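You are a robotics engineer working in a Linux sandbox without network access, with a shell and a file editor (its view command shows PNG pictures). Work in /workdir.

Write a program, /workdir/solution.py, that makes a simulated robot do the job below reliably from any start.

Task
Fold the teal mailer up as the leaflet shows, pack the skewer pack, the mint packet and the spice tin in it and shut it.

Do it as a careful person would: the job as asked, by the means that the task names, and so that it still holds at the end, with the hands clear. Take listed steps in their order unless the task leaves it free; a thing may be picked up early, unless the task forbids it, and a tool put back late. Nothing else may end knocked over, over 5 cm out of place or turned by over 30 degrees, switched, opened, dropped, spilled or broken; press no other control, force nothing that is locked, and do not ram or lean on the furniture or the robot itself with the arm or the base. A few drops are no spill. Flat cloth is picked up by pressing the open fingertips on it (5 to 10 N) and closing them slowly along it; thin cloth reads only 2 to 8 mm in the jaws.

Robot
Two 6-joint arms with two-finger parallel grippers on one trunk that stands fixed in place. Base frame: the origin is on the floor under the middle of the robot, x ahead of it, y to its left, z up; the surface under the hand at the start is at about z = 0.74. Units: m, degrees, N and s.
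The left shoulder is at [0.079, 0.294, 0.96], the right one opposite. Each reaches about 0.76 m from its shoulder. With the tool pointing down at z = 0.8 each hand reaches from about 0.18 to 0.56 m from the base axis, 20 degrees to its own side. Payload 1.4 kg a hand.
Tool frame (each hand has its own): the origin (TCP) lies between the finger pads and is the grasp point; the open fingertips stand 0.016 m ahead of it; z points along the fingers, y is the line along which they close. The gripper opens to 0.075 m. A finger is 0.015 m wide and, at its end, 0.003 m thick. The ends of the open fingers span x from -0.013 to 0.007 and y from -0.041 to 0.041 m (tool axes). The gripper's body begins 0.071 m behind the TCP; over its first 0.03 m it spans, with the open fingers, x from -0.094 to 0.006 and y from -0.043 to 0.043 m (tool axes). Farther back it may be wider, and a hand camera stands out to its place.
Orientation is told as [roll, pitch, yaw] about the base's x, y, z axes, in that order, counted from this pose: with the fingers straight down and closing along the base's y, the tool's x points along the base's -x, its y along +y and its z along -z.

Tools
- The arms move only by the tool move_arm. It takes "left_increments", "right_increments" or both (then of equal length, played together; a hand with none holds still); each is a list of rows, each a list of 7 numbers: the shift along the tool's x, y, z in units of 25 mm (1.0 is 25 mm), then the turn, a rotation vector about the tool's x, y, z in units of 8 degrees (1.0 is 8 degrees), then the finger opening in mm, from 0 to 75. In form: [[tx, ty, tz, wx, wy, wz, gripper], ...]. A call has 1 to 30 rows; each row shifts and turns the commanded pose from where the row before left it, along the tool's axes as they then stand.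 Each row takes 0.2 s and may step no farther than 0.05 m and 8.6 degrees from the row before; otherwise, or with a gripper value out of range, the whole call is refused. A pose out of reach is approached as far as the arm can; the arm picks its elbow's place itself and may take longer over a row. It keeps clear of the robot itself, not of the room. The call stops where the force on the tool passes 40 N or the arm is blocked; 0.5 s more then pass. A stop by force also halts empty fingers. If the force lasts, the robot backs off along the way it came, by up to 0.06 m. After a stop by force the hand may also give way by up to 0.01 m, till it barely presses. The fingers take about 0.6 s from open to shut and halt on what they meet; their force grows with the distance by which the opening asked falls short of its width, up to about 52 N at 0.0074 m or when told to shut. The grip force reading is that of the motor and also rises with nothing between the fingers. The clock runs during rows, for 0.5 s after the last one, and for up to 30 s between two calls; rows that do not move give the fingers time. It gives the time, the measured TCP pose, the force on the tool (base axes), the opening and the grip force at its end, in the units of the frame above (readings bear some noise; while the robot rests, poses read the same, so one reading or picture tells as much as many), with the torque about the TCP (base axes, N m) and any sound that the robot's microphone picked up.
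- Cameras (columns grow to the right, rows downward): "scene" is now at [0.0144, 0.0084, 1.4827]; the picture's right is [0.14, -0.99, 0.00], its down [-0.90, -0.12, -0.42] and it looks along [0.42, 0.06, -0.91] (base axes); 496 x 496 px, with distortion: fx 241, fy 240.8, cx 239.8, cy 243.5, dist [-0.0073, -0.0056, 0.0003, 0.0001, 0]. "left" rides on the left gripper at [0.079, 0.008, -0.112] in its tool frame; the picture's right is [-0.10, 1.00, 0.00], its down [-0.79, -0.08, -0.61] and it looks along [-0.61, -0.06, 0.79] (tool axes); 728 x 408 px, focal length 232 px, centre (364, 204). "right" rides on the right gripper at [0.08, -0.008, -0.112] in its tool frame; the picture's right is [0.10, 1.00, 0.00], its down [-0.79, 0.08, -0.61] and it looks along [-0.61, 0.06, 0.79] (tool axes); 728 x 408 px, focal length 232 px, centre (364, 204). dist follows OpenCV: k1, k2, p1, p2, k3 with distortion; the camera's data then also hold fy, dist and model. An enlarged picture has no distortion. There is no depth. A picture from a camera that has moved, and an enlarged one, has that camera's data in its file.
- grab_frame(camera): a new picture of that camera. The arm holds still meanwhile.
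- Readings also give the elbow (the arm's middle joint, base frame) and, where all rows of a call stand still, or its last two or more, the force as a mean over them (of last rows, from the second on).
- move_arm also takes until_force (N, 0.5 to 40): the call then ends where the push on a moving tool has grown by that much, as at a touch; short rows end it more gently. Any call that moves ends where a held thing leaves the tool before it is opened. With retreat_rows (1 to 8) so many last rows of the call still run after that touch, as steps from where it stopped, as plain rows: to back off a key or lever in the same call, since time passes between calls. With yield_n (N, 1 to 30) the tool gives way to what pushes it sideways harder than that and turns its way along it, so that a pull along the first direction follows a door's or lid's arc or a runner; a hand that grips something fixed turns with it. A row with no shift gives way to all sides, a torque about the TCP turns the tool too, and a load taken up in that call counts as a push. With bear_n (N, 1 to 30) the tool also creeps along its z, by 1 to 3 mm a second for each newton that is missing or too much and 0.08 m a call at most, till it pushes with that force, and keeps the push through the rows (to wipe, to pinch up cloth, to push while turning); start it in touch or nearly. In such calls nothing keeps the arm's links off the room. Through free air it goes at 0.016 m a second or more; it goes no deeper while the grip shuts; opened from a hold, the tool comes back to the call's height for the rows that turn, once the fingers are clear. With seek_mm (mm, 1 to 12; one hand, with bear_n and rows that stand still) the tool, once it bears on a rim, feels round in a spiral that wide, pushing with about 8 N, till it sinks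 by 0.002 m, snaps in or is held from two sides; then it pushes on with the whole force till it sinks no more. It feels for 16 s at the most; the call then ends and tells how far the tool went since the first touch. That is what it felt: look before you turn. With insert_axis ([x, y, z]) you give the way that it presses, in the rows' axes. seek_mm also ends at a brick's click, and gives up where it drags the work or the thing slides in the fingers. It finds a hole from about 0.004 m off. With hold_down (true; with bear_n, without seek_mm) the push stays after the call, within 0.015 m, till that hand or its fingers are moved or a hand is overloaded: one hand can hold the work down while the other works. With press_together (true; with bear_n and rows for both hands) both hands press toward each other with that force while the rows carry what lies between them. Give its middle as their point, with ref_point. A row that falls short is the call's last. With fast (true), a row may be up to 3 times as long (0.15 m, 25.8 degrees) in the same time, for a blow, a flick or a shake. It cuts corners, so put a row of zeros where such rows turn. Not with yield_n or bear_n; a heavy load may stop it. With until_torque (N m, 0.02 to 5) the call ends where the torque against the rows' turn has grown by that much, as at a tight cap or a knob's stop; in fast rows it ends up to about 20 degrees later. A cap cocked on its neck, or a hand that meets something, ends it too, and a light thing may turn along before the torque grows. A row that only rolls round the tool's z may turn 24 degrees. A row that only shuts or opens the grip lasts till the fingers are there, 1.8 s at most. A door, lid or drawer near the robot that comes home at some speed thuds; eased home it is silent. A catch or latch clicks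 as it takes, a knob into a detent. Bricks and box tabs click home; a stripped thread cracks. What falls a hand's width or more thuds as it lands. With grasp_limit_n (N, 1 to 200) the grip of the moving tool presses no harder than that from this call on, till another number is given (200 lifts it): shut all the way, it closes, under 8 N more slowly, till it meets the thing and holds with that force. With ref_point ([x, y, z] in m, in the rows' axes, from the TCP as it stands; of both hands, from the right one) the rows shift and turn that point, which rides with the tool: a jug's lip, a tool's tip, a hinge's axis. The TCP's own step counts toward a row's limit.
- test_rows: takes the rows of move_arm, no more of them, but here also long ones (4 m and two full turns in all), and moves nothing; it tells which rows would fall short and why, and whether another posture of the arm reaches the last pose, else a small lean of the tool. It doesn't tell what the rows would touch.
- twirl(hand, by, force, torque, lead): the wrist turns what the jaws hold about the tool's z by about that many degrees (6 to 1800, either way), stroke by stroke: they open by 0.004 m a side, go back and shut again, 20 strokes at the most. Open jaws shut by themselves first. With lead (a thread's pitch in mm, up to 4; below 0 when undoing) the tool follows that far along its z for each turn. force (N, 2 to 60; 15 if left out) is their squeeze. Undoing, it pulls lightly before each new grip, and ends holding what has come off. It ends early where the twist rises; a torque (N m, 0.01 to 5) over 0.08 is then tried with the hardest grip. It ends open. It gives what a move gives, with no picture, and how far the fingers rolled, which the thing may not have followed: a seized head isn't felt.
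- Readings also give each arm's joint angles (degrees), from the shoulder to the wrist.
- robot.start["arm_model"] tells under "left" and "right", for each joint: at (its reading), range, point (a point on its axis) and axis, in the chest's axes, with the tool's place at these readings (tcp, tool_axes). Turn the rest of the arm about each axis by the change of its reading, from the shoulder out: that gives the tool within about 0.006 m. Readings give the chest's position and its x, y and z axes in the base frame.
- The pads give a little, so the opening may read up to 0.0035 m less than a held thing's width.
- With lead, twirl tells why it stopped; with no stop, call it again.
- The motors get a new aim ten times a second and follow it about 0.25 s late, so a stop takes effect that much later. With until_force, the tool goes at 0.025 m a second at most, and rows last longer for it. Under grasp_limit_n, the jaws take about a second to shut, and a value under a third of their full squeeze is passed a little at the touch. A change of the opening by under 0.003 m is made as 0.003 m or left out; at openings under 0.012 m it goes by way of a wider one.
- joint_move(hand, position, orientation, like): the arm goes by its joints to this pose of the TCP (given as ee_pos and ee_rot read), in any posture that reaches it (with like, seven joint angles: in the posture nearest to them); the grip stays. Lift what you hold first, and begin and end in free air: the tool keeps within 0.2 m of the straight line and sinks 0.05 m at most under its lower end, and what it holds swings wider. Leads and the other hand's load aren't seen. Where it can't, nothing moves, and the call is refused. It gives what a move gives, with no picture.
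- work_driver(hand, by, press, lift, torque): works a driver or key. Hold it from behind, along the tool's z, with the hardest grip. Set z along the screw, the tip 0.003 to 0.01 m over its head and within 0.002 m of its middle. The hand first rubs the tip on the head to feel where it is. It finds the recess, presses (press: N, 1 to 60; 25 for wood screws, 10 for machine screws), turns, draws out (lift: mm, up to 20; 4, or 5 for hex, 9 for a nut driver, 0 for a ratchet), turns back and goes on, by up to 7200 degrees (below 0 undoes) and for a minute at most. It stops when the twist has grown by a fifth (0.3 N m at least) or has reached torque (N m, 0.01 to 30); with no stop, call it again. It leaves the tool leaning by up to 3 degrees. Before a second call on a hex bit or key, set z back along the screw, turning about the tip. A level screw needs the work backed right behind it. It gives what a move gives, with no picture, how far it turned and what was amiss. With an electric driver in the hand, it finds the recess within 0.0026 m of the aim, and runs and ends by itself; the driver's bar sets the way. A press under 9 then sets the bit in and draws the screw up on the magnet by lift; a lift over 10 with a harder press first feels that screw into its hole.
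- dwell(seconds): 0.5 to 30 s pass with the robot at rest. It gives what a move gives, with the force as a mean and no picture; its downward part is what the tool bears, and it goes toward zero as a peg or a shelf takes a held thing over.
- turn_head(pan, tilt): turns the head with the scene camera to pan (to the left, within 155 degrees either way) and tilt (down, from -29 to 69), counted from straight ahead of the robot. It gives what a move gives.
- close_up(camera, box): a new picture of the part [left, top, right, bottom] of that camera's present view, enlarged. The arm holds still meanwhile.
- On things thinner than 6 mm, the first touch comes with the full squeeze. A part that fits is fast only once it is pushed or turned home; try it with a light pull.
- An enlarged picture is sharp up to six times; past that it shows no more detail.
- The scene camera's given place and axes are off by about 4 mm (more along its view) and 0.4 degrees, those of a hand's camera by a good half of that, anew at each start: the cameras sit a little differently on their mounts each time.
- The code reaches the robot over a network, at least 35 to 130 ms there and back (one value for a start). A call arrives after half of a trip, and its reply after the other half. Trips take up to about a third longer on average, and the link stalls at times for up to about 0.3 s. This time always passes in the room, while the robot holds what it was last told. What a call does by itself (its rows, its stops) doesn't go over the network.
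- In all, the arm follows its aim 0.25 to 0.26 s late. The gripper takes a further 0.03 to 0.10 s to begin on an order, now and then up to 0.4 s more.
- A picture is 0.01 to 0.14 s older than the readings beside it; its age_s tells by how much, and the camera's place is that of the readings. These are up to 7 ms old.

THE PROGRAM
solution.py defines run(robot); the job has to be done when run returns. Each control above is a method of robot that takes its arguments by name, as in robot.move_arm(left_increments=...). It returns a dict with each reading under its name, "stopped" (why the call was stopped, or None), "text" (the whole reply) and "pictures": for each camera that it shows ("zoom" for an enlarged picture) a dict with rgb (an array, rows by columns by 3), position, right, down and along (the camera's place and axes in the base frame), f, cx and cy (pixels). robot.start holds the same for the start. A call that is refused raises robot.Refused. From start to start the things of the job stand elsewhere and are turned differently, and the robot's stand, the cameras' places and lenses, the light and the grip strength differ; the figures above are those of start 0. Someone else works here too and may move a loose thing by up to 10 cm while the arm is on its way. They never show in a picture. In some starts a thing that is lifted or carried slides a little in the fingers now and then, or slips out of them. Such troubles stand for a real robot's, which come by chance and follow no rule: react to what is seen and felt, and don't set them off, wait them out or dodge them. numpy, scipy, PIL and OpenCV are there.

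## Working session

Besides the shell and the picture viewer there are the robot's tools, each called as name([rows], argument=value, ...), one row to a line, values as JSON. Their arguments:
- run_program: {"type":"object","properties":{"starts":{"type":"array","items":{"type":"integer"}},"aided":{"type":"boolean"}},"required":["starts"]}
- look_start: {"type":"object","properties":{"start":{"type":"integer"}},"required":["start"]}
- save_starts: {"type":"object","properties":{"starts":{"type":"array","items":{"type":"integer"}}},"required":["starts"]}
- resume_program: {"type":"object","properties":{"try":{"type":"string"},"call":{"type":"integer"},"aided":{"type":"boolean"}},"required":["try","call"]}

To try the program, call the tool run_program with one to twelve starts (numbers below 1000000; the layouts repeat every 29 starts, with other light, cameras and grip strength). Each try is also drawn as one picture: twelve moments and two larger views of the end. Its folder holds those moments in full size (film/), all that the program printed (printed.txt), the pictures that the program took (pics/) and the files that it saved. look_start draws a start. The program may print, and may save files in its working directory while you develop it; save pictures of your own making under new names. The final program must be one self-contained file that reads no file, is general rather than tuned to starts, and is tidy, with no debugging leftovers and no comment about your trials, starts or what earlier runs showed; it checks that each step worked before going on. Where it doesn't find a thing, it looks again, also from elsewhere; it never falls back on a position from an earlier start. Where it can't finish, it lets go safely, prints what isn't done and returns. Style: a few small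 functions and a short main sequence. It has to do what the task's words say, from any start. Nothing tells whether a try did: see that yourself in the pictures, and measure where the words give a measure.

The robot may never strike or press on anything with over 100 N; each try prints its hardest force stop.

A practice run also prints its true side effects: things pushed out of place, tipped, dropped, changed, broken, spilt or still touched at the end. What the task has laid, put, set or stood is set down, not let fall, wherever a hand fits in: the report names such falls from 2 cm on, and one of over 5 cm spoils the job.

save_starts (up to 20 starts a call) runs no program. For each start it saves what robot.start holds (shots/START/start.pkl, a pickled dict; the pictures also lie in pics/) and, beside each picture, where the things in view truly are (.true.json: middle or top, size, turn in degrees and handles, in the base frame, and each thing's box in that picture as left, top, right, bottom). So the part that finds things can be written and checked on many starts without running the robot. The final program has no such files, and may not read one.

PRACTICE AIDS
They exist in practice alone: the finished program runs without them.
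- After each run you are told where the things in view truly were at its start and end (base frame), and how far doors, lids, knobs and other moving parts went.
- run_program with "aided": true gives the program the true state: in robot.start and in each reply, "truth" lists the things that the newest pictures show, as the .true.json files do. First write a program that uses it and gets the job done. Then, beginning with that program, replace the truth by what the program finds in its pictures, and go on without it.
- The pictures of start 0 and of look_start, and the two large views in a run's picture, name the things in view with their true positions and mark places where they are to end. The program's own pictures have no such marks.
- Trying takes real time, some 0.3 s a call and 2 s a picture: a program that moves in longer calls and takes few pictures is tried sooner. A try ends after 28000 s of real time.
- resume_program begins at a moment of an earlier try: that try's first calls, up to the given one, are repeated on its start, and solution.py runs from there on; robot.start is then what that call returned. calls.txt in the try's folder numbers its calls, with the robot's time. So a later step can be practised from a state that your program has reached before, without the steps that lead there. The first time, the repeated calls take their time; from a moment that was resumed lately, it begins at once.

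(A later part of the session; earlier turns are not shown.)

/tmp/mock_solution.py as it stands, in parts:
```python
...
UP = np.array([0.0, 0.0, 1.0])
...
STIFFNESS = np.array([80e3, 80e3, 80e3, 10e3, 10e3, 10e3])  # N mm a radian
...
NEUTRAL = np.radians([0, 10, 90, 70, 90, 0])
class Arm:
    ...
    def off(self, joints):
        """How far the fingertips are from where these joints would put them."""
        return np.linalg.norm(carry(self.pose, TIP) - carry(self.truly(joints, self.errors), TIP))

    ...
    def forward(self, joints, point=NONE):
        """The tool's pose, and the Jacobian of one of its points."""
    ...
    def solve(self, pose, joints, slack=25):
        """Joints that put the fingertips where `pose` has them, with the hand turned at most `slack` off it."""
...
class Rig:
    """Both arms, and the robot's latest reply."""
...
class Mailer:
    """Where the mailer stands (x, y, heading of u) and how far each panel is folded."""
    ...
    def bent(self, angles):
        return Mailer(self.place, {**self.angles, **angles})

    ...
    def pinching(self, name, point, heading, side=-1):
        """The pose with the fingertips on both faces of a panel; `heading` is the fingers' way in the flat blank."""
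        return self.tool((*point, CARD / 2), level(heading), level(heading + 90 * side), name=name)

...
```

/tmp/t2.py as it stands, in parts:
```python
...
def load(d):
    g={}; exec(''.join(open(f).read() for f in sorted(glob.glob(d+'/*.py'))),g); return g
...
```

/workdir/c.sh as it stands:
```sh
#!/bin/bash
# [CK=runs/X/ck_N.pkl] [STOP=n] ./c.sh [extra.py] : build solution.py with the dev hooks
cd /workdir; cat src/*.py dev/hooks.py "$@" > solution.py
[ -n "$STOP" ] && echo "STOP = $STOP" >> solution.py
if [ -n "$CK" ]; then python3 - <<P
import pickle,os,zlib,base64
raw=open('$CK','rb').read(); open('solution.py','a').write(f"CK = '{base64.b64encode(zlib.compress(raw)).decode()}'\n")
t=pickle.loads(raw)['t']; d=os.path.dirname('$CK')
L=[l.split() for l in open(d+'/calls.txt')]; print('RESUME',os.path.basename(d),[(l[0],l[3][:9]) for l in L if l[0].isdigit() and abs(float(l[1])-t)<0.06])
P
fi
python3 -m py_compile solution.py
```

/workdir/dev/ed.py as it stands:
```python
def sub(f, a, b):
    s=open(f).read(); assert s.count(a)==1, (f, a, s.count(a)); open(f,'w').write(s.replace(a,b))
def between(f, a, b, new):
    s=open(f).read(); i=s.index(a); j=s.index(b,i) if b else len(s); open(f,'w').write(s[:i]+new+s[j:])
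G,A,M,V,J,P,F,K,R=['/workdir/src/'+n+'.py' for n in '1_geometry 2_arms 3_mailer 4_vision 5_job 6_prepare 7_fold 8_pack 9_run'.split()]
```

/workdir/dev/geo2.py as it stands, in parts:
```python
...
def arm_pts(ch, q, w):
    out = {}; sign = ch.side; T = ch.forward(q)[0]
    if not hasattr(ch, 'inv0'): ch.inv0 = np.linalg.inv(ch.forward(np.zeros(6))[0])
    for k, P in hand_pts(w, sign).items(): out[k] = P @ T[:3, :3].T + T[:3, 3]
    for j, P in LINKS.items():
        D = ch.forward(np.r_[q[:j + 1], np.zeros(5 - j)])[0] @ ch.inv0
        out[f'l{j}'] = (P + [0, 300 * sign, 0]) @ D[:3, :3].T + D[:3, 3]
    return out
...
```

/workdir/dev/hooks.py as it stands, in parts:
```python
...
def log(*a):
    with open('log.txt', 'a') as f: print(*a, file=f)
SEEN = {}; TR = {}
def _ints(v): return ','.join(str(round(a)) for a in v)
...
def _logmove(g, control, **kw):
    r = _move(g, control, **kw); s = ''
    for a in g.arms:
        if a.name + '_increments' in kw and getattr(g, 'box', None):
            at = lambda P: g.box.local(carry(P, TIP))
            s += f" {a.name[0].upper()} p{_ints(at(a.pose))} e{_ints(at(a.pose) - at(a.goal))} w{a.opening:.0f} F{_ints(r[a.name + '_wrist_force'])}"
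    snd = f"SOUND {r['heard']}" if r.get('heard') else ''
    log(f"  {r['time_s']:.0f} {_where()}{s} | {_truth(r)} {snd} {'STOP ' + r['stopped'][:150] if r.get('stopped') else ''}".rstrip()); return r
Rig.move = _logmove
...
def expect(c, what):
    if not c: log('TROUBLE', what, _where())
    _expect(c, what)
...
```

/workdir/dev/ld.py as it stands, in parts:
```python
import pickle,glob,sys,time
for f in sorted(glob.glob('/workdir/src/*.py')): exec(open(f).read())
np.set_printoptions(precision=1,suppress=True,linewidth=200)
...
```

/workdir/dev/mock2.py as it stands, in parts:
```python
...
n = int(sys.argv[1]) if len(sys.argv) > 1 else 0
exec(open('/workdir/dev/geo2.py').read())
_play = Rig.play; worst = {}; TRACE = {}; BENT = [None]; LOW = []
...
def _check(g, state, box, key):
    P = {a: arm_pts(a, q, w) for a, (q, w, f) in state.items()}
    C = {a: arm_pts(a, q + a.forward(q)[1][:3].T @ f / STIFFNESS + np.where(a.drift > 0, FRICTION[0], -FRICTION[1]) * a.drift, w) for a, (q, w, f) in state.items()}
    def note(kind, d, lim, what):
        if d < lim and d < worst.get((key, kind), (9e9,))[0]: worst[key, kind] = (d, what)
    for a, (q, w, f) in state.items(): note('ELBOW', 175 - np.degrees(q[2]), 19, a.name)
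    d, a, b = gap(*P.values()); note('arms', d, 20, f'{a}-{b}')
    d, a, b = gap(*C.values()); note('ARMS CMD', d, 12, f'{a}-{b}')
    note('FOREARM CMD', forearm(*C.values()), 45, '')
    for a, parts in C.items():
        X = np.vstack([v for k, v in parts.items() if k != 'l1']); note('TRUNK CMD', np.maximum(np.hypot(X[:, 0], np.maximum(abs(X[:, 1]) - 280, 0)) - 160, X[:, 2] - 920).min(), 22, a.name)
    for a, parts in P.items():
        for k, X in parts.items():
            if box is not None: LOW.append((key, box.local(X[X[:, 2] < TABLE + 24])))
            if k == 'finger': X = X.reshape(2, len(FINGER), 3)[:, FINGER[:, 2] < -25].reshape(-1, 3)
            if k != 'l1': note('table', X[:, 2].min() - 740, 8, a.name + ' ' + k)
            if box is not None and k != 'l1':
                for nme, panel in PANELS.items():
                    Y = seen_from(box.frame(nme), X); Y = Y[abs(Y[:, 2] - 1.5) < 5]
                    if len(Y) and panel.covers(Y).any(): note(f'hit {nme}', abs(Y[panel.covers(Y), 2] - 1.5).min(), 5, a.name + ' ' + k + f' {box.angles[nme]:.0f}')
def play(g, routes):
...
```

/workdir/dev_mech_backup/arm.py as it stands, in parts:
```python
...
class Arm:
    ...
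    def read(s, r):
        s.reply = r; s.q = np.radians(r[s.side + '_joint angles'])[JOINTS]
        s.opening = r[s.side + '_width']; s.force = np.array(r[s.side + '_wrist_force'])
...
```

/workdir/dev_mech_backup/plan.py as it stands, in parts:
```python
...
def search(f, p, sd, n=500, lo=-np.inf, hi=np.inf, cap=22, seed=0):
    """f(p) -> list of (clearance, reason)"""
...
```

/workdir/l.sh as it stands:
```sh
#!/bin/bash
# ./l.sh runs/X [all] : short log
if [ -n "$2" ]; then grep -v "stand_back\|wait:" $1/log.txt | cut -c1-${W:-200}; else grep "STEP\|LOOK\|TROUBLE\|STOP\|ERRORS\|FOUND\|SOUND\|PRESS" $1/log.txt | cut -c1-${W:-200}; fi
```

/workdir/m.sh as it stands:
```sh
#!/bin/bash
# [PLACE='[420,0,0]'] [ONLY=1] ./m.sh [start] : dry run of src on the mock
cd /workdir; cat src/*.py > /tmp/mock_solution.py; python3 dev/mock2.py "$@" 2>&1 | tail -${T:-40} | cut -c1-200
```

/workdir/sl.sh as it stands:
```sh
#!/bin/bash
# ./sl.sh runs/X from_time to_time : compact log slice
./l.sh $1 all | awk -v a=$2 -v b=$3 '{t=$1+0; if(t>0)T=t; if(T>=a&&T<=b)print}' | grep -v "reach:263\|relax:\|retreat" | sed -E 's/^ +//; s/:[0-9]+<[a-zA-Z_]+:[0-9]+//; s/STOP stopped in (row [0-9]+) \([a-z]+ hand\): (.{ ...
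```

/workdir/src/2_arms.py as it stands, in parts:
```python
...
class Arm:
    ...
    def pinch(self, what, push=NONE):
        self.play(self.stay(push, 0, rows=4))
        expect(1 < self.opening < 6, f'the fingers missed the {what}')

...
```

```bash
cd /workdir && sed -n '1110,1118p' /tmp/mock_solution.py; (STATE=1 PLACE='[430,0,0]' STEPS='[9]' SOUND='' ALL=1 ./m.sh 0 | grep "wing")
```

```text
def over_wall(job, arm):
    arm.go(job.box.hand((-10, 110 * arm.side, 135), sided(arm.side, -60, 30, 33)), width=0)


def unpin(job, arm):
    arm.ease()
    arm.go(shifted(drawn_back(arm.goal, 70), 35 * UP))
draw_walls_upright hit ('wing', 1) 1 left finger 12 at 1280,1287,1289,1290,1291,1292
draw_walls_upright hit ('wing', -1) 0 right body 0 at 1287,1289,1290,1291
squeeze_side hit ('wing', 1) 0 left finger 12 at 1373,1374
press_home hit ('wing', 1) 0 left finger 12 at 1382
over_wall hit ('wing', 1) 0 left finger 12 at 1113
pin hit ('wing', 1) 0 left finger 12 at 1101<pin_base:1387,1102<pin_base:1387
fold_side_wall hit ('wing', 1) 0 left finger 12 at 1417,1419
```

```bash
cd /workdir && sed -i "s/a.name + ' ' + k + f' {box.angles\[nme\]:.0f}')/a.name + ' ' + k + f' {box.angles[nme]:.0f}' + (str(box.local(X).min(0).round())+str(box.local(X).max(0).round())+str(round(box.angles['back'])) if os.environ.get('DBG') else ''))/" dev/mock2.py; (DBG=1 STATE=1 PLACE='[430,0,0]' STEPS='[9]' SOUND='' ALL=1 ./m.sh 0 | grep "wing")
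```

```text
draw_walls_upright hit ('wing', 1) 1 left finger 12[-29.  48.  42.][ 55. 127. 134.]90 at 1280,1287,1289,1290,1291,1292
draw_walls_upright hit ('wing', -1) 0 right body 0[ -81. -222.   88.][ 63. -56. 233.]90 at 1287,1289,1290,1291
squeeze_side hit ('wing', 1) 0 left finger 12[-29.  53.  43.][ 55. 129. 133.]90 at 1373,1374
press_home hit ('wing', 1) 0 left finger 12[-29.  62.  44.][ 55. 126. 131.]90 at 1382
over_wall hit ('wing', 1) 0 left finger 12[-29.  65.  44.][ 55. 138. 129.]90 at 1113
pin hit ('wing', 1) 0 left finger 12[-29.  65.  44.][ 55. 138. 129.]90 at 1101<pin_base:1387,1102<pin_base:1387
fold_side_wall hit ('wing', 1) 0 left finger 12[-29.  65.  44.][ 55. 138. 129.]90 at 1417,1419
```

```bash
cd /workdir; for s in 2 9; do t=$(grep -a "STEP 3 " runs/086_start$s/log.txt | cut -d' ' -f1); t2=$(grep -a "STEP 4 " runs/086_start$s/log.txt | cut -d' ' -f1); W=140 ./sl.sh runs/086_start$s $t $t2 | grep -v "^[0-9]* reach\|stand_by" | head -52; echo; done
```

```text
160 LOOK bring [401.7 103.5   5.6] d1,0,0  | 
160 LOOK bring [401.8 103.5   5.6] d1,1,0  | 
160 STEP 3 fold the front wall
168 pin L p100,45,93 e1,-2,2 w0 F-9,-2,0 |
178 press L p106,1,4 e-2,1,-1 w0 F-4,2,21 |
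178 LOOK look_again [402.1 103.1   5.6] d1,0,0  | 
182 raise_front_edge R p-133,-67,66 e-2,3,3 w30 F-5,-7,1 |
188 press R p-126,-71,4 e0,-1,0 w30 F-2,2,6 |
189 raise_front_edge R p-114,-68,6 e3,2,2 w30 F-7,-7,2 |
190 raise_front_edge L p104,2,3 e-3,1,-2 w0 F-1,1,20 R p-111,-67,6 e5,3,2 w31 F-14,-9,2 |
193 follow R p-110,-67,32 e5,3,1 w31 F0,7,-2 | front=3 back=6 base=6
196 follow R p-78,-61,78 e30,9,15 w30 F1,3,-2 | front=0 back=0 base=0
198 follow R p-65,-55,108 e32,15,17 w30 F-1,0,-4 |
201 follow R p-54,-61,127 e26,9,9 w30 F-2,-1,-4 |
204 follow R p-37,-64,145 e21,6,5 w30 F-5,-8,-1 |
205 follow R p-32,-63,153 e19,7,6 w30 F-6,-8,-1 |
212 raise_front_edge L p106,1,4 e-2,1,-1 w0 F-3,2,20 |
215 follow R p-110,-71,47 e-1,-1,1 w30 F1,-1,3 |
216 raise_front_edge R p-128,-85,78 e1,5,2 w30 F2,7,0 |
216 LOOK raise_front_edge [402.8 103.1   5.7] d1,1,0  | 
TROUBLE the front edge has not risen raise_front_edge
221 ease R p-143,-89,116 e1,1,2 w44 F0,-1,-5 |
227 ease L p100,21,36 e-2,-7,2 w14 F8,0,-4 |
236 LOOK check_front_wall:1181 [402.8 102.8   5.8] d1,1,0  | 
TROUBLE the front wall does not stand check_front_wall:1182
243 ease L p-213,453,257 e2,1,-2 w28 F-4,-6,-5 |
249 ease R p-321,-606,262 e0,0,2 w58 F-4,4,-4 |
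258 pin L p101,46,89 e2,-2,-2 w0 F-9,-1,0 |
263 press L p108,2,4 e0,2,-1 w0 F-3,2,19 |
263 LOOK look_again [402.9 102.7   5.8] d1,1,0  | 
268 raise_front_edge R p-133,-67,64 e-2,3,2 w30 F-4,-8,0 |
273 press R p-129,-72,4 e-3,-2,0 w30 F-1,-3,8 |
274 raise_front_edge R p-118,-71,4 e-2,-1,0 w30 F-7,-7,2 |
275 raise_front_edge L p107,3,3 e-1,3,-2 w0 F1,2,19 R p-112,-69,5 e4,1,1 w30 F-11,-6,2 |
278 follow R p-109,-71,32 e6,-1,2 w31 F-2,6,-3 | front=3 back=6 x=403 y=101 base=6
281 follow R p-105,-72,61 e4,-2,-2 w30 F-2,4,-2 | front=6 back=13 x=405 base=13
283 follow R p-96,-72,90 e1,-2,-2 w30 F-5,0,-3 | back=21 x=407 base=21
286 follow R p-84,-73,112 e-5,-3,-5 w30 F-7,-3,-4 | back=28 x=411 base=28
289 follow R p-64,-74,138 e-7,-4,-2 w30 F-12,-10,2 | front=8 back=38 x=417 base=38
290 follow R p-57,-74,146 e-6,-4,0 w30 F-13,-9,4 | back=42 x=419 y=103 base=42
297 raise_front_edge L p110,2,3 e2,2,-2 w0 F-2,2,19 |
300 follow R p-111,-73,47 e-2,-3,1 w30 F1,0,4 | front=0 back=12 x=405 y=101 base=12
301 raise_front_edge R p-129,-87,79 e-1,3,3 w30 F2,6,-2 |
301 LOOK raise_front_edge [406.2 101.9   6.3] d1,1,0 base=12 front=-3(0) back=12 | 
304 fold_front_wall:1165 R p-108,-61,79 e-1,-11,-9 w75 F-1,2,4 |
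310 fold_front_wall:1167 R p-78,-49,30 e1,1,1 w75 F-5,-2,4 |
311 fold_front_wall:1169 R p-69,-47,57 e14,3,15 w7 F4,3,-4 | front=33 back=19 lO=2 rFE=-4 rO=2 x=407 base=19
313 pinch R p-69,-47,56 e14,3,15 w7 F7,3,-2 |
TROUBLE the fingers missed the front wall pinch
317 ease R p-94,-79,69 e1,0,4 w21 F2,5,-4 |
323 ease L p97,22,39 e-3,-5,5 w14 F9,-1,-4 |
333 LOOK check_front_wall:1181 [406.4 101.    6.5] d-1,0,1 base=17 front=13 back=16 | 

187 LOOK bring [409.2  58.1   5.2] d-4,2,0  | 
187 LOOK bring [409.2  58.1   5.2] d-4,2,0  | 
187 STEP 3 fold the front wall
194 pin L p100,45,92 e0,-3,2 w0 F-9,0,0 |
201 press L p105,0,4 e-3,0,-1 w0 F0,1,20 |
201 LOOK look_again [409.3  58.1   5.2] d-4,2,0  | 
205 raise_front_edge R p-136,-68,58 e-5,2,-4 w30 F-4,-7,0 |
211 press R p-126,-68,2 e0,2,-2 w30 F0,0,5 |
212 raise_front_edge R p-116,-73,3 e1,-3,0 w30 F-7,-8,2 |
214 raise_front_edge L p103,0,3 e-5,0,-2 w0 F-2,2,20 R p-112,-74,3 e4,-4,0 w31 F-13,-8,3 |
216 follow R p-110,-73,32 e5,-3,2 w31 F-1,5,-3 | front=3 back=6 base=6
219 follow R p-83,-60,76 e26,10,15 w30 F0,2,-3 | front=0 back=0 base=0
221 follow R p-68,-56,106 e28,14,16 w30 F-1,0,-5 |
224 follow R p-55,-62,128 e25,8,12 w30 F-1,-1,-4 |
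227 follow R p-40,-65,143 e18,5,5 w30 F-5,-7,-2 |
228 follow R p-36,-67,147 e15,3,3 w30 F-5,-8,-2 |
235 raise_front_edge L p105,0,4 e-3,0,-1 w0 F-8,3,21 |
238 follow R p-108,-70,46 e1,0,1 w30 F1,0,3 |
239 raise_front_edge R p-125,-84,79 e4,6,4 w30 F2,7,-2 |
239 LOOK raise_front_edge [410.1  58.2   5.2] d-4,2,0  | 
TROUBLE the front edge has not risen raise_front_edge
243 ease R p-142,-90,117 e2,0,5 w44 F1,-2,-5 |
249 ease L p102,23,32 e0,-4,-2 w14 F9,-1,-3 |
258 LOOK check_front_wall:1181 [409.9  57.9   5.3] d-4,2,0  | 
TROUBLE the front wall does not stand check_front_wall:1182
264 ease L p-226,507,255 e-1,0,-4 w28 F-1,-6,-4 |
269 ease R p-305,-558,260 e-4,-1,1 w58 F-4,5,-4 |
278 pin L p100,45,88 e1,-2,-2 w0 F-9,0,1 |
286 press L p108,0,4 e0,0,-1 w0 F-2,1,19 |
286 LOOK look_again [410.   57.9   5.3] d-4,2,0  | 
290 raise_front_edge R p-134,-70,64 e-3,0,2 w30 F-5,-7,1 |
295 press R p-127,-71,2 e-1,-1,-2 w30 F0,-1,8 |
296 raise_front_edge R p-123,-73,2 e-7,-3,0 w30 F-8,-7,4 |
297 raise_front_edge L p106,0,3 e-2,0,-2 w0 F-2,2,19 R p-113,-71,3 e4,-1,1 w30 F-10,-8,4 |
300 follow R p-111,-71,30 e4,-1,1 w31 F-1,5,-2 | front=3 back=6 base=6
302 follow R p-107,-72,59 e2,-2,-1 w31 F-3,4,-2 | front=6 back=13 x=415 base=13
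305 follow R p-98,-72,85 e-2,-2,-4 w30 F-6,-3,-5 | back=20 x=418 base=20
308 follow R p-86,-73,111 e-6,-3,-5 w30 F-7,-4,-4 | back=28 x=422 base=29
310 follow R p-69,-74,132 e-11,-4,-6 w30 F-12,-8,3 | front=8 back=36 x=426 base=37
312 follow R p-63,-74,139 e-12,-4,-5 w30 F-12,-9,3 | back=39 x=428 base=40
319 raise_front_edge L p109,0,4 e1,0,-1 w0 F-2,1,18 |
321 follow R p-114,-71,42 e-5,-1,-2 w30 F0,1,4 | front=0 back=11 x=415 y=55 base=11
322 raise_front_edge R p-130,-86,79 e-1,4,5 w30 F3,6,-1 |
322 LOOK raise_front_edge [411.8  57.8   5.4] d-4,3,0 base=11 front=-3(0) back=11 | 
325 fold_front_wall:1165 R p-110,-61,76 e-2,-11,-11 w75 F0,1,3 |
332 fold_front_wall:1167 R p-83,-48,28 e-3,2,1 w75 F-5,-2,4 |
334 fold_front_wall:1169 R p-73,-46,55 e10,4,14 w3 F2,1,-4 | front=41 back=15 lO=2 rO=2 x=417 base=15
335 pinch R p-73,-46,55 e10,4,13 w3 F2,2,-3 |
336 ease L p109,-2,7 e3,-2,2 w0 F-8,3,3 |
338 fold_front_wall:1172 L p77,202,121 e0,2,-4 w0 F0,0,-4 | front=44 x=414 y=53 base=13
340 follow R p-61,-52,40 e0,-2,-7 w3 F-6,-1,3 | front=81 x=416 base=6
342 follow R p-36,-55,25 e4,-5,-17 w3 F-8,0,3 | front=114 lO=0 rO=0 x=431 base=0
```

```bash
cd /workdir && s=11; t=$(grep -a "STEP 3 " runs/086_start$s/log.txt | cut -d' ' -f1); t2=$(grep -a "STEP 5 " runs/086_start$s/log.txt | cut -d' ' -f1); W=170 ./sl.sh runs/086_start$s $t $t2 | grep -v "^[0-9]* reach\|stand_by\|raise_front\|ease" | sed -n '10,90p'; grep -a "out of reach\|reach'" runs/086_start11/log.txt | head -3 | cut -c1-300
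```

```text
227 follow R p-96,-75,87 e1,-5,-5 w30 F-4,2,-2 | back=19 x=412 base=20
230 follow R p-86,-75,108 e-7,-5,-10 w30 F-8,-2,-4 | front=8 back=26 x=415 base=26
233 follow R p-67,-76,135 e-9,-6,-6 w30 F-12,-9,1 | back=36 x=421 base=37
234 follow R p-60,-75,142 e-10,-5,-5 w30 F-12,-10,3 | back=40 x=423 base=40
244 follow R p-110,-73,48 e-2,-3,1 w30 F0,0,4 | front=0 back=12 x=410 base=12
247 fold_front_wall:1165 R p-108,-59,80 e0,-9,-8 w74 F-1,1,4 |
253 fold_front_wall:1167 R p-78,-51,29 e1,-1,1 w74 F-4,-3,3 |
255 fold_front_wall:1169 R p-69,-49,54 e13,1,12 w4 F2,3,-5 | front=40 back=16 lO=2 rO=2 x=412 base=16
256 pinch R p-71,-48,53 e12,2,11 w4 F4,5,-2 |
259 fold_front_wall:1172 L p79,203,120 e4,4,-5 w0 F0,0,-4 | front=42 x=409 y=74 base=14
262 follow R p-58,-53,43 e3,-3,-4 w2 F-8,-3,4 | front=80 x=414 y=72 base=9
263 follow R p-35,-55,28 e5,-5,-13 w2 F-8,-1,3 | front=112 rO=0 x=427 y=74 base=3
265 follow R p22,-32,37 e46,18,10 w2 F-21,-1,14 | front=139 lFE=-3 lO=-2 rFE=-4 rO=2 x=451 y=80 yaw=-2 base=1
266 follow R p48,-21,56 e68,29,36 w2 F-18,4,21 | front=142 lFE=-9 rFE=-13 rBE=2 rO=4 x=462 y=84 yaw=-6 base=4
271 follow R p-31,-41,47 e23,9,0 w2 F8,4,-5 | front=59 lFE=-1 lO=-6 rFE=-4 rO=1 x=506 y=134 yaw=-1 base=30
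274 let_go R p0,-25,76 e54,25,30 w40 F3,2,1 | front=66 lO=0 x=478 y=114 base=16
TROUBLE the arm stopped: right hand out of reach, approached as far as the arm can let_go
294 LOOK check_front_wall:1181 [468.5 120.9   1.1] d-9,7,1 base=16 front=66 back=16 rFE=0(-4) | 
TROUBLE the front wall does not stand check_front_wall:1182
315 LOOK bring [468.5 121.    1.1] d-9,7,1 base=16 front=66 back=16 rFE=0(-4) | 
315 LOOK bring [468.5 121.    1.1] d-9,7,1 base=16 front=66 back=16 rFE=0(-4) | 
322 haul L p-70,117,169 e-1,2,-1 w40 F0,2,4 |
323 haul L p-70,27,140 e0,1,0 w40 F-2,2,1 |
330 pinch L p-64,0,85 e0,0,-1 w2 F-7,4,1 |
338 let_go L p-63,2,83 e1,2,-3 w40 F0,1,3 |
339 let_go L p-71,21,142 e0,-4,2 w40 F-2,-1,-5 |
340 haul L p-59,113,173 e2,-2,3 w40 F0,0,-4 |
346 LOOK bring [406.4  78.8   5.9] d-9,6,1 base=17 front=67 back=16 rFE=0(-4) | 
346 LOOK bring [406.3  78.7   5.9] d-9,6,1 base=17 front=67 back=16 rFE=0(-4) | 
353 pin L p101,49,91 e1,1,1 w0 F-9,-2,0 |
360 press L p109,3,3 e1,3,-2 w0 F-6,1,21 |
360 LOOK look_again [406.4  78.8   5.8] d-9,6,1 base=17 front=67 back=17 rFE=0(-4) | 
364 fold_front_wall:1165 R p-41,-51,126 e2,-1,3 w75 F-4,-4,2 |
371 fold_front_wall:1167 R p-24,-50,61 e-9,0,-2 w75 F-9,-4,3 | front=68
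375 fold_front_wall:1169 R p-62,-48,56 e21,2,14 w32 F11,6,-3 | front=25 back=20 rFE=-15 y=75 base=20
376 pinch R p-64,-47,55 e19,3,13 w32 F10,7,-1 | x=414
TROUBLE the fingers missed the front wall pinch
395 LOOK check_front_wall:1181 [405.   80.1   4.5] d-8,6,1 base=15 front=47 back=15 rFE=0(-3) | 
TROUBLE the front wall does not stand check_front_wall:1182
416 pin L p105,45,100 e5,-3,10 w0 F-9,2,0 |
424 press L p103,2,3 e-5,2,-2 w0 F-1,1,20 |
424 LOOK look_again [404.9  80.2   4.5] d-8,6,1 base=15 front=47 back=15 rFE=0(-3) | 
428 fold_front_wall:1165 R p-69,-53,124 e1,-3,2 w75 F2,-1,5 |
434 fold_front_wall:1167 R p-42,-50,63 e0,0,0 w75 F-7,-4,3 |
436 fold_front_wall:1169 R p-70,-49,49 e13,1,7 w2 F6,-1,3 | base=13
438 pinch R p-71,-50,46 e11,0,5 w2 F5,1,4 | back=12
441 fold_front_wall:1172 L p87,202,125 e9,2,0 w0 F1,0,-4 | front=58 x=402 y=65 yaw=3 base=5
443 follow R p-68,-59,32 e-7,-9,-15 w2 F-6,-3,2 | front=90 x=404 y=67 base=3
445 follow R p-37,-55,26 e3,-5,-16 w2 F-8,-1,3 | front=116 back=15 x=425 y=74 yaw=5 base=1
447 follow R p11,-35,33 e35,15,6 w2 F-22,0,13 | front=139 lFE=-4 rFE=-5 x=444 y=80 yaw=0
448 follow R p39,-21,50 e59,29,29 w2 F-22,3,20 | front=143 lFE=-10 rFE=-12 rO=3 x=458 y=87 yaw=-5 base=3
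458 follow R p25,-25,21 e79,25,-25 w2 F10,3,1 | front=139 lFE=-8 rFE=-10 rO=5 x=469 y=92 base=5  STOP stopped in row 2 (right hand): the force 
TROUBLE the arm stopped: stopped in row 2 (right hand): the force on the tool passed its limit at 40 N (the readings are from after the stop); the commanded pose is now t
TROUBLE the arm stopped: stopped in row 3 (right hand): the force on the tool passed its limit at 40 N (the readings are from after the stop); the commanded pose is now t
TROUBLE the arm stopped: stopped in row 3 (right hand): the force on the tool passed its limit at 40 N (the readings are from after the stop); the commanded pose is now t
481 LOOK check_front_wall:1181 [479.2  73.8   7.6] d-10,7,1 base=18 front=85(97) back=17 rFE=0(-3) | 
481 STEP 4 fold the back wall
489 LOOK bring [479.2  73.8   7.6] d-10,7,1 base=18 front=84(97) back=17 rFE=0(-3) | 
489 LOOK bring [479.2  73.7   7.6] d-10,7,1 base=18 front=84(97) back=17 rFE=0(-3) | 
497 haul R p-36,-111,172 e10,3,1 w40 F-15,-6,-5 | front=84 back=17 rFE=-5
499 haul R p1,-1,155 e35,25,14 w40 F-2,0,-1 |
TROUBLE the arm stopped: stopped in row 1 (right hand): the force on the tool passed its limit at 40 N (the readings are from after the stop); the commanded pose is now t
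TROUBLE the arm stopped: stopped in row 3 (right hand): the force on the tool passed its limit at 40 N (the readings are from after the stop); the commanded pose is now t
TROUBLE the arm stopped: stopped in row 3 (right hand): the force on the tool passed its limit at 40 N (the readings are from after the stop); the commanded pose is now t
527 LOOK check_back_wall:1225 [474.7  19.4  19.9] d-9,6,1 base=17 front=84 back=16 lBE=4(1) rFE=0(-5) | 
TROUBLE the back wall does not stand check_back_wall:1226
551 LOOK bring [474.6  19.4  19.9] d-9,6,1 base=17 front=84 back=16 lBE=4(1) rFE=0(-5) | 
551 LOOK bring [474.6  19.4  19.9] d-9,6,1 base=17 front=84 back=16 lBE=4(1) rFE=0(-5) | 
559 haul R p-38,-113,167 e29,-3,-3 w40 F-17,-5,-7 |
560 haul R p6,-16,134 e43,9,-6 w40 F-19,-9,-8 |
566 pinch R p-47,1,85 e0,1,-2 w2 F16,8,1 | front=86 x=482
573 let_go R p-47,0,86 e0,0,0 w40 F10,8,-1 | front=84
574 let_go R p-32,-22,150 e4,3,10 w40 F-1,0,-3 |
575 haul R p-49,-121,175 e-3,-6,5 w40 F7,5,1 |
582 LOOK bring [404.2  79.3   6. ] d-9,6,1 base=16 front=84 back=15 lBE=3 rFE=0(-5) rBE=3 | 
582 LOOK bring [404.1  79.3   6. ] d-9,6,1 base=16 front=84 back=15 lBE=3 rFE=0(-5) rBE=4(1) | 
589 fold_back_wall:1189 L p172,231,157 e2,1,-3 w40 F-12,-5,0 |
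593 pin R p2,-15,147 e-6,3,-3 w0 F-9,-8,-3 |
600 press R p-1,-20,1 e-9,-2,-4 w0 F-1,0,21 | x=411 base=0
600 LOOK look_again [404.6  79.5   6. ] d-6,6,1 front=83 back=13 lBE=3 rFE=0(-5) rBE=4(1) | 
608 fold_back_wall:1208 L p175,158,32 e0,3,1 w40 F-7,0,5 |
TROUBLE the arm stopped: right hand out of reach, approached as far as the arm can let_go:297<fold_front_wall:1176
```

```bash
cd /workdir && for d in runs/086_start* runs/084_start*; do echo -n "${d#runs/} "; grep -a "ERRORS" $d/log.txt | head -1 | sed 's/.*\] \[\(.*\)\] \[\(.*\)\] edge.*/\1 \2/' | tr -s ' ' | tr '\n' ' '; grep -a "follow.*fold_front_wall" $d/log.txt | sed -n '3,4p' | grep -ao " p[-0-9,]* e[-0-9,]*" | tr '\n' ' '; grep -a "LOOK look_again" $d/log.txt | head -1 | grep -ao "\[.*\]"; done | cut -c1-170
```

```text
086_start1  0.2 -0.3 -0.4 -0.3 0.4 -0.1 3.5 -0.8 -5.5  p-17,-52,17 e7,-2,-10  p-12,-48,16 e8,2,-5 [400.1  -5.8   2.6]
086_start10 -0.5 -0.7 0.2 -1.7 -0.8 1.8 -9.5 -1. -4.1  p-16,-50,17 e8,0,-10  p-11,-46,18 e9,4,-3 [403.1  -0.7  -0. ]
086_start11  0.5 -0.9 0.4 5.7 -0.6 0.3 20.6 2.4 -6.4  p22,-32,37 e46,18,10  p48,-21,56 e68,29,36 [401.   82.6   4.7]
086_start12  0.2 -0.5 0.7 -2.1 2. 3. -11.1 -2.9 1.7  p-16,-54,18 e7,-4,-9  p-19,-51,12 e1,-1,-8 [411.7  63.8   7.3]
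086_start15  0.8 -1. 0.8 4. 1.8 -0.3 25.8 5.5 -6.3  p-7,-48,17 e17,2,-10  p1,-43,14 e21,7,-7 [410.7  32.    2.8]
086_start17 -0.9 -1. 0.9 2.6 -1.2 0.2 13.2 -1.3 -5.4  p-17,-52,19 e7,-2,-8  p-12,-47,17 e8,3,-3 [418.5   0.8   0.1]
086_start18  0.3 -0.5 0.7 0.7 0.1 0.1 5.5 -0.9 -0.2  p-15,-46,18 e8,4,-9  p-11,-43,18 e9,7,-3 [421.9   3.   -1.7]
086_start2  0.9 -0.7 0.5 -1.9 3.7 0.1 -6.7 6.7 -1.7  p-16,-53,12 e8,-3,-16  p-13,-48,14 e7,2,-7 [402.1 103.1   5.6]
086_start4  0.2 -0.5 0.5 1.3 0. -4.1 5.4 3.4 -1.3  p-11,-47,31 e13,3,4  p-12,-45,23 e9,5,2 [403.9  93.9   5. ]
086_start5  0.1 -0.6 0.1 -2.9 1.4 3.3 -19.2 2.1 -2.6  p-18,-47,18 e6,3,-9  p-14,-43,17 e7,7,-4 [427.7 -10.1   2.1]
086_start7  0. -0.6 0.7 0.5 2.2 0.6 7.3 6.6 -2.6  p-19,-52,16 e5,-2,-11  p-14,-48,15 e7,2,-6 [401.9  97.8   8.7]
086_start9  0.9 -0.3 -0.2 2.5 1.2 1.2 8.6 -0.4 -6.3  p-20,-49,19 e4,1,-8  p-12,-44,17 e8,6,-3 [409.3  58.1   5.2]
084_start0  0. -0.8 0.6 -1.2 1.5 2.1 0.2 2. -2.8  p-18,-52,16 e5,-2,-11  p-13,-48,15 e7,2,-6 084_start13  0.4 -1.1 0.6 2.3 1.6 3.5 21. 5.5 -5.8  p-18,-51,16 e6,-1,-11  p-
```

```bash
cd /workdir && cat dev/geo2.py | cut -c1-250; cat > dev/f1.py <<'P'
# margins of the front wall fold for the checkpoints of earlier runs
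import sys,glob,pickle,numpy as np,re
src=''.join(open(f).read() for f in sorted(glob.glob('/workdir/src/*.py'))); exec(src); exec(open('/workdir/dev/geo2.py').read())
for d in sorted(glob.glob('runs/08[46]*')):
    ck=pickle.load(open(d+'/ck_3.pkl','rb'))
    class Old: start=ck['start']
    g=Rig(Old)
    for a,s in zip(g.arms,ck['arms']): a.__dict__.update(s)
    box=Mailer(ck['box'][0]); a=g.right; q=NEUTRAL; out=[]
    for ang in list(range(62,156,3)):
        T=box.bent({'front':ang}).pinching('front',(-107,-50),47); q=a.solve(T,q)
        c=q+a.forward(q)[1][:3].T@(-6*UP)/STIFFNESS
        if ang in (113,137,155):
            X=np.vstack([v for k,v in arm_pts(a,c,0).items() if k!='l1'])
            out.append(f"{np.degrees(c).round().astype(int)} T{np.maximum(np.hypot(X[:,0],np.maximum(abs(X[:,1])-280,0))-160,X[:,2]-920).min():.0f}")
    e=[re.search(r' e([-0-9,]+)',l)[1] for l in open(d+'/log.txt') if re.search('follow.*fold_front_wall',l)][3]
    print(d[5:].replace('_start','/').ljust(7),box.place.round(),*out[1:],e)
print(np.degrees(a.limits))
P
python3 dev/f1.py
```

```text
"""offline surface points of arm and hand"""
from scipy.spatial import cKDTree
def _boxpts(lo, hi, n=12):
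    g = [np.linspace(a, b, max(2, int(abs(b - a) / n) + 2)) for a, b in zip(lo, hi)]
    P = np.stack(np.meshgrid(*g, indexing='ij'), -1).reshape(-1, 3)
    return P[((P == lo) | (P == hi)).any(1)]
def _cyl(a, b, r, n=12):
    a, b = np.array(a, float), np.array(b, float); d = (b - a) / np.linalg.norm(b - a); e = np.cross(d, [.3, .5, .8]); e /= np.linalg.norm(e); f = np.cross(d, e)
    t = np.linspace(0, 1, int(np.linalg.norm(b - a) / n) + 2); w = np.linspace(0, 2 * np.pi, max(5, int(6.3 * r / n)), endpoint=False)
    ring = np.outer(np.cos(w), e) + np.outer(np.sin(w), f)
    return np.vstack([a + (b - a) * k + r * ring for k in t] + [a + r / 2 * ring, b + r / 2 * ring])
_Z = np.arange(16, -56, -3.); _X = np.interp(-_Z, [-16, 0, 20, 32, 44], [-6, -22, -43, -58, -94]); _Y = np.interp(-_Z, [-16, 0, 20, 42, 55], [3, 7, 14, 25, 27])
FINGER = np.array([(x, y, z) for z, x0, y0 in zip(_Z, _X, _Y) for x in np.linspace(x0, 6, max(3, int((6 - x0) / 7))) for y in (0, y0)])
BODY = np.vstack([_boxpts([-94, -45, -85], [6, 45, -56]), _cyl([-44, 0, -85], [-44, 0, -196], 29), _boxpts([-92, -15, -105], [-72, 15, -85])])
def hand_pts(w, sign=1):
    cam = np.vstack([_cyl([-15, 0, -125], [80, 8 * sign, -125], 6), _boxpts([78, 8 * sign - 13, -133], [104, 8 * sign + 13, -106])])
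    return {'finger': np.vstack([FINGER + [0, w / 2, 0], FINGER * [1, -1, 1] - [0, w / 2, 0]]) , 'body': BODY, 'cam': cam}
LINKS = {1: _cyl([80, 0, 960], [80, 0, 1224], 42, 20), 2: np.vstack([_cyl([80, 0, 1224], [20, 0, 1280], 38, 20), _cyl([20, 0, 1280], [20, 0, 1469], 32, 15), _cyl([20, -35, 1469], [20, 35, 1469], 32)]),
         3: np.vstack([_cyl([20, 0, 1469], [-45, 0, 1500], 25), _cyl([-19, 0, 1543], [-80, 0, 1543], 30)])}
def arm_pts(ch, q, w):
    out = {}; sign = ch.side; T = ch.forward(q)[0]
    if not hasattr(ch, 'inv0'): ch.inv0 = np.linalg.inv(ch.forward(np.zeros(6))[0])
    for k, P in hand_pts(w, sign).items(): out[k] = P @ T[:3, :3].T + T[:3, 3]
    for j, P in LINKS.items():
        D = ch.forward(np.r_[q[:j + 1], np.zeros(5 - j)])[0] @ ch.inv0
        out[f'l{j}'] = (P + [0, 300 * sign, 0]) @ D[:3, :3].T + D[:3, 3]
    return out
def gap(A, B):
    ka = np.concatenate([[k] * len(v) for k, v in A.items()]); kb = np.concatenate([[k] * len(v) for k, v in B.items()])
    d, i = cKDTree(np.vstack(list(A.values()))).query(np.vstack(list(B.values())), distance_upper_bound=150); j = d.argmin()
    return (d[j], ka[i[j]], kb[j]) if np.isfinite(d[j]) else (150, '', '')
def forearm(A, B): return min(gap({'l2': A['l2']}, B)[0], gap({'l2': B['l2']}, A)[0])
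084/0   [429.  15.  -0.] [ 19  77  49  80  33 -67] T147 [ 17  84  43  81  28 -56] T157 7,2,-6
084/13  [421.   0.  -0.] [ 18  68  66  70  34 -70] T141 [ 16  81  51  81  29 -65] T159 7,5,-5
084/14  [421.   3.  -3.] [ 19  73  57  73  37 -65] T143 [ 17  84  43  81  31 -58] T157 6,3,-4
084/16  [402.  -3.   1.] [ 18  70  63  76  34 -69] T142 [ 16  79  53  81  30 -60] T157 10,6,-5
084/22  [408.  -2.   2.] [ 17  73  56  81  36 -70] T148 [ 15  79  51  81  32 -59] T158 10,2,-2
084/24  [430.  -3.   2.] [ 18  76  49  81  37 -70] T149 [ 16  82  44  81  32 -58] T159 8,3,-6
084/25  [403.   2.  -3.] [ 20  63  76  59  34 -61] T133 [ 18  81  52  81  29 -64] T155 5,4,-3
084/3   [439.  13.   0.] [ 20  79  43  79  35 -66] T148 [ 17  87  35  82  29 -55] T156 19,6,-5
084/6   [425.  -2.   1.] [ 17  75  52  81  36 -66] T149 [ 15  81  47  81  32 -55] T160 7,2,-4
084/8   [401.   3.  -2.] [ 18  66  69  68  34 -63] T139 [ 16  80  53  81  29 -60] T158 10,4,-3
086/1   [400.  -6.   3.] [ 19  70  63  77  36 -71] T142 [ 17  78  55  81  32 -61] T156 8,2,-5
086/10  [403.  -0.   0.] [ 19  72  59  77  36 -68] T143 [ 17  80  50  81  31 -59] T156 9,4,-3Traceback (most recent call last):
  File "/workdir/dev/f1.py", line 16, in <module>
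    e=[re.search(r' e([-0-9,]+)',l)[1] for l in open(d+'/log.txt') if re.search('follow.*fold_front_wall',l)][3]
       ~~~~~~~~~~~~~~~~~~~~~~~~~~~~^^^
TypeError: 'NoneType' object is not subscriptable
```

```bash
cd /workdir && sed -i "s/if re.search('follow.\*fold_front_wall',l)\]/if re.search('follow.*fold_front_wall.* e[-0-9]',l)]/" dev/f1.py && python3 dev/f1.py | tail -14
```

```text
086/1   [400.  -6.   3.] [ 19  70  63  77  36 -71] T142 [ 17  78  55  81  32 -61] T156 8,2,-5
086/10  [403.  -0.   0.] [ 19  72  59  77  36 -68] T143 [ 17  80  50  81  31 -59] T156 9,4,-3
086/11  [401.  83.   5.] [ 29  73  56  64  34 -56] T120 [ 27  90  30  82  28 -53] T134 68,29,36
086/12  [412.  64.   7.] [ 25  83  35  82  33 -62] T135 [ 23  90  28  82  27 -50] T143 1,-1,-8
086/15  [410.  33.   3.] [ 22  69  65  67  33 -63] T135 [ 20  83  46  81  28 -60] T150 21,7,-7
086/17  [418.   1.   0.] [ 20  70  62  71  36 -66] T139 [ 18  82  47  81  32 -61] T155 8,3,-3
086/18  [422.   3.  -2.] [ 18  71  61  71  35 -63] T144 [ 16  83  46  81  30 -58] T159 9,7,-3
086/2   [402. 104.   6.] [ 28  85  31  82  30 -55] T127 [ 26  93  23  82  23 -43] T134 7,2,-7
086/4   [404.  94.   5.] [ 29  82  38  77  34 -52] T125 [ 27  92  25  82  27 -42] T133 9,5,2
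086/5   [427.  -9.   2.] [ 16  76  49  81  36 -70] T152 [ 14  82  44  81  31 -58] T162 7,7,-4
086/7   [402.  98.   9.] [ 30  84  33  82  32 -60] T124 [ 27  91  26  82  26 -48] T132 7,2,-6
086/9   [409.  58.   5.] [ 25  79  43  79  33 -64] T134 [ 23  87  35  82  28 -54] T144 8,6,-3
[[-148.  -88.    2.  -88.    2. -118.]
 [ 173.  118.  175.   88.  178.  118.]]
```

```bash
cd /workdir && python3 - <<'P'
exec(open('dev/ed.py').read())
sub('dev/hooks.py','''F{_ints(r[a.name + '_wrist_force'])}"
''','''F{_ints(r[a.name + '_wrist_force'])}"
            if a.off(a.aim) > 24 or JLOG: s += f" q{_ints(np.degrees(a.joints))} sent{_ints(np.degrees(a.sent))}"
''')
sub('dev/hooks.py',"SEEN = {}; TR = {}","SEEN = {}; TR = {}; JLOG = False")
sub(A,"expect(1 < self.opening < 6,","expect(1 < self.opening < 10,")
P
printf 'JLOG = True\nTRIES = 1\n' > /tmp/j.py; CK=runs/086_start11/ck_3.pkl STOP=4 ./c.sh /tmp/j.py
```

```text
RESUME 086_start11 [('135', 'move_arm')]
```

resume_program(try="086_start11", call=135, aided=true)

```text
start 11: the program ran to its end; ended at 297 s after 62 calls; force stops 1, the hardest at 40 N; side effects: none; picture: runs/088_start11/film.png
truly, at the start (base frame, m): teal mailer middle [0.374, 0.175, 0.741], turned -97.0 degrees; skewer pack middle [0.488, -0.242, 0.748], turned -116.0 degrees; teal mailer inside top [0.378, 0.175, 0.743], turned -97.0 degrees; mint packet middle [0.344, 0.565, 0.748], turned 4.0 degrees; spice tin middle [0.61, 0.451, 0.748], turned -164.0 degrees; teal mailer right front ear middle [0.264, 0.06, 0.741], turned to -0.0 degrees (shut 90.0, open 0.0); teal mailer right wall top middle [0.353, -0.001, 0.741], turned to 0.0 degrees (shut 90.0, open 0.0); teal mailer right outer wall middle [0.358,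 0.037, 0.741], turned to 0.0 degrees (shut 90.0, open 0.0); teal mailer right inner wall middle [0.349, -0.039, 0.741], turned to 0.0 degrees (shut 90.0, open 0.0); teal mailer left front ear middle [0.294, 0.313, 0.741], turned to -0.0 degrees (shut 90.0, open 0.0); teal mailer left outer wall middle [0.39, 0.314, 0.741], turned to 0.0 degrees (shut 90.0, open 0.0); teal mailer left wall top middle [0.395, 0.352, 0.741], turned to 0.0 degrees (shut 90.0, open 0.0); teal mailer left inner wall middle [0.399, 0.39, 0.741], turned to 0.0 degrees (shut 90.0, open 0.0); teal mailer front wall middle [0.278, 0.187, 0.741], turned to 0.0 degrees (shut 90.0, open 0.0); teal mailer right back ear middle [0.454, 0.038, 0.741], turned to 0.0 degrees (shut 90.0, open 0.0); teal mailer left back ear middle [0.484, 0.291, 0.741], turned to 0.0 degrees (shut 90.0, open 0.0)
truly, at the end (base frame, m): teal mailer middle [0.497, 0.131, 0.759], turned -86.0 degrees; skewer pack middle [0.489, -0.39, 0.748], turned -117.0 degrees; teal mailer inside top [0.501, 0.131, 0.759], turned -86.0 degrees; mint packet middle [0.344, 0.565, 0.748], turned 4.0 degrees; spice tin middle [0.463, 0.487, 0.748], turned -162.0 degrees; teal mailer left front ear middle [0.422, 0.253, 0.81], turned to -1.0 degrees (shut 90.0, open 0.0); teal mailer left inner wall middle [0.482, 0.346, 0.759], turned to -0.7 degrees (shut 90.0, open 0.0)
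truly, parts that move: teal mailer right front ear turns from 90 (shut) to 0 (open) degrees: -0 at the start, -7.5 to -0 on the way, -1.2 at the end; teal mailer right wall top turns from 90 (shut) to 0 (open) degrees: 0 at the start, -0.3 to 0 on the way, -0.3 at the end; teal mailer right outer wall turns from 90 (shut) to 0 (open) degrees: 0 at the start, -0.1 to 1.5 on the way, 0.3 at the end; teal mailer right inner wall turns from 90 (shut) to 0 (open) degrees: 0 at the start, 0 to 0.2 on the way, 0.1 at the end; teal mailer left front ear turns from 90 (shut) to 0 (open) degrees: -0 at the start, -8 to -0 on the way, -1 at the end; teal mailer left outer wall turns from 90 (shut) to 0 (open) degrees: 0 at the start, -7 to 1.5 on the way, 0.6 at the end; teal mailer left wall top turns from 90 (shut) to 0 (open) degrees: 0 at the start, -0.6 to 0.4 on the way, -0.6 at the end; teal mailer left inner wall turns from 90 (shut) to 0 (open) degrees: 0 at the start, -0.7 to 0 on the way, -0.7 at the end
the front wall does not stand
Not done: fold the front wall, fold the back wall, centre the mailer, fold the left ears, fold the right ears, square the walls up, lock the left wall, lock the right wall, pack the skewer pack, pack the mint packet, pack the spice tin, fold the tuck flap, fold the left wing, fold the right wing, shut the lid
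```

```bash
cd /workdir && W=220 ./sl.sh runs/088_start11 245 300 | grep -v "stand_by\|raise_front"
```

```text
246 fold_front_wall:1165 R p-107,-55,82 e0,-5,-4 w74 F0,2,4 q53,9,149,-34,77,-47 sent53,10,150,-36,76,-48 |
247 reach R p-105,-53,33 e-3,-3,-5 w74 F-2,2,4 q53,23,150,-49,76,-47 sent52,24,151,-51,75,-48 |
251 fold_front_wall:1167 R p-79,-50,26 e1,0,0 w74 F-5,-2,4 q49,28,147,-50,74,-50 sent49,28,146,-49,73,-51 |
252 fold_front_wall:1169 R p-70,-48,53 e13,2,11 w3 F3,4,-5 q49,23,147,-49,75,-51 sent50,22,148,-45,74,-49 | front=42 back=15 lO=2 rO=2 base=15
254 pinch R p-72,-47,52 e11,3,11 w3 F4,4,-4 q49,23,147,-49,75,-51 sent50,23,149,-42,74,-49 |
255 ease L p109,-3,7 e3,-2,2 w0 F0,0,3 q13,56,83,18,49,-13 sent13,56,83,18,50,-13 |
257 fold_front_wall:1172 L p82,206,120 e6,6,-5 w0 F1,0,-3 q-13,40,80,58,46,-44 sent-13,38,81,60,45,-46 | front=46 x=408 y=73 base=12
259 follow R p-60,-53,41 e1,-3,-6 w3 F-4,-2,4 q39,29,122,-7,54,-47 sent38,30,122,-1,54,-45 | front=80 x=411 base=8
261 follow R p-37,-56,28 e3,-6,-14 w3 F-8,-2,4 q32,50,88,33,40,-50 sent31,52,87,36,41,-50 | front=113 x=424 base=2
263 follow R p29,-24,42 e53,26,15 w3 F-22,0,14 q27,83,29,71,25,-54 sent27,88,31,84,30,-58 | front=138 lFE=-3 lO=0 rFE=-3 rO=0 x=449 y=87 yaw=1 base=0
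264 follow R p58,-13,63 e78,37,42 w3 F-18,6,21 q27,83,24,65,23,-46 sent26,91,28,84,27,-52 | front=140 lFE=-7 rFE=-7 x=461 y=90 yaw=-3
268 follow R p-14,-31,60 e40,19,13 w2 F7,5,-5 q36,32,116,-12,51,-41 sent36,34,113,7,49,-45 | front=52 lFE=-1 lO=-6 rFE=-2 x=510 y=139 yaw=1 base=30
269 ease R p2,-21,82 e56,29,36 w2 F9,5,-6 q36,31,116,-16,51,-41 sent36,33,112,5,48,-45 | front=49 x=506 y=136
270 let_go R p12,-15,97 e66,35,51 w40 F7,4,-3 q36,30,116,-19,51,-41 sent36,33,112,5,48,-45 | front=63 lO=1 x=499 y=132 yaw=4 base=16
272 let_go R p5,-63,138 e51,31,52 w40 F7,4,-2 q30,19,120,-9,46,-46 sent29,26,110,22,44,-55 | x=497
273 ease R p3,-64,137 e49,30,50 w40 F8,4,-3 q30,19,120,-8,46,-46 sent29,26,110,22,44,-55 |
274 lift R p-21,-75,210 e25,19,54 w40 F0,2,-2 q30,6,119,4,46,-46 sent29,19,102,37,44,-55 |
274 LOOK check_front_wall:1181 [486.6 137.8   4.7] d-10,7,1 base=17 front=62 back=16 | 
TROUBLE the front wall does not stand check_front_wall:1182
285 ease L p-18,182,141 e-1,3,-13 w14 F-4,-3,-4 q-16,40,76,68,46,-50 sent-16,37,75,70,45,-51 |
290 ease R p-120,-165,212 e9,6,29 w54 F0,2,-5 q24,2,119,15,42,-52 sent24,17,97,48,43,-61 |
```

```bash
cd /workdir && ls runs/088_start11; awk '$2>256 && $2<276' runs/088_start11/calls.txt | cut -c1-260; CK=runs/086_start11/ck_3.pkl; head -3 runs/088_start11/calls.txt | cut -c1-200
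```

```text
calls.txt
ck_3.pkl
film
film.png
log.txt
look_0274.pkl
pics
printed.txt
solution.py
173 257.0 s move_arm
174 258.8 s move_arm
175 260.6 s move_arm
176 262.8 s move_arm
177 264.0 s move_arm
178 265.3 s dwell
179 267.9 s move_arm
180 268.9 s move_arm
181 270.1 s move_arm
182 271.6 s move_arm
183 272.7 s move_arm
184 273.7 s move_arm
185 273.8 s close_up
1 1.2 s turn_head
2 5.7 s move_arm
3 5.8 s grab_frame
```

```bash
cd /workdir && ls runs/088_start11/film runs/088_start11/pics | head -40; grep -a "^  26[0-9] \|^  27[0-4] " runs/088_start11/log.txt | grep -a "wait" | cut -c1-400
```

```text
runs/088_start11/film:
00_0s.png
01_18s.png
02_34s.png
03_59s.png
04_78s.png
05_101s.png
06_122s.png
07_146s.png
08_176s.png
09_220s.png
10_259s.png
11_297s.png

runs/088_start11/pics:
172_zoom.json
172_zoom.png
195_zoom.json
195_zoom.png
219_zoom.json
219_zoom.png
220_zoom.json
220_zoom.png
  265 wait:343<fold_front_wall:1174 |   STOP stopped (right hand): the force on the tool passed its limit at 40 N (the readings are from after the stop); the commanded pose is now the measured on
```

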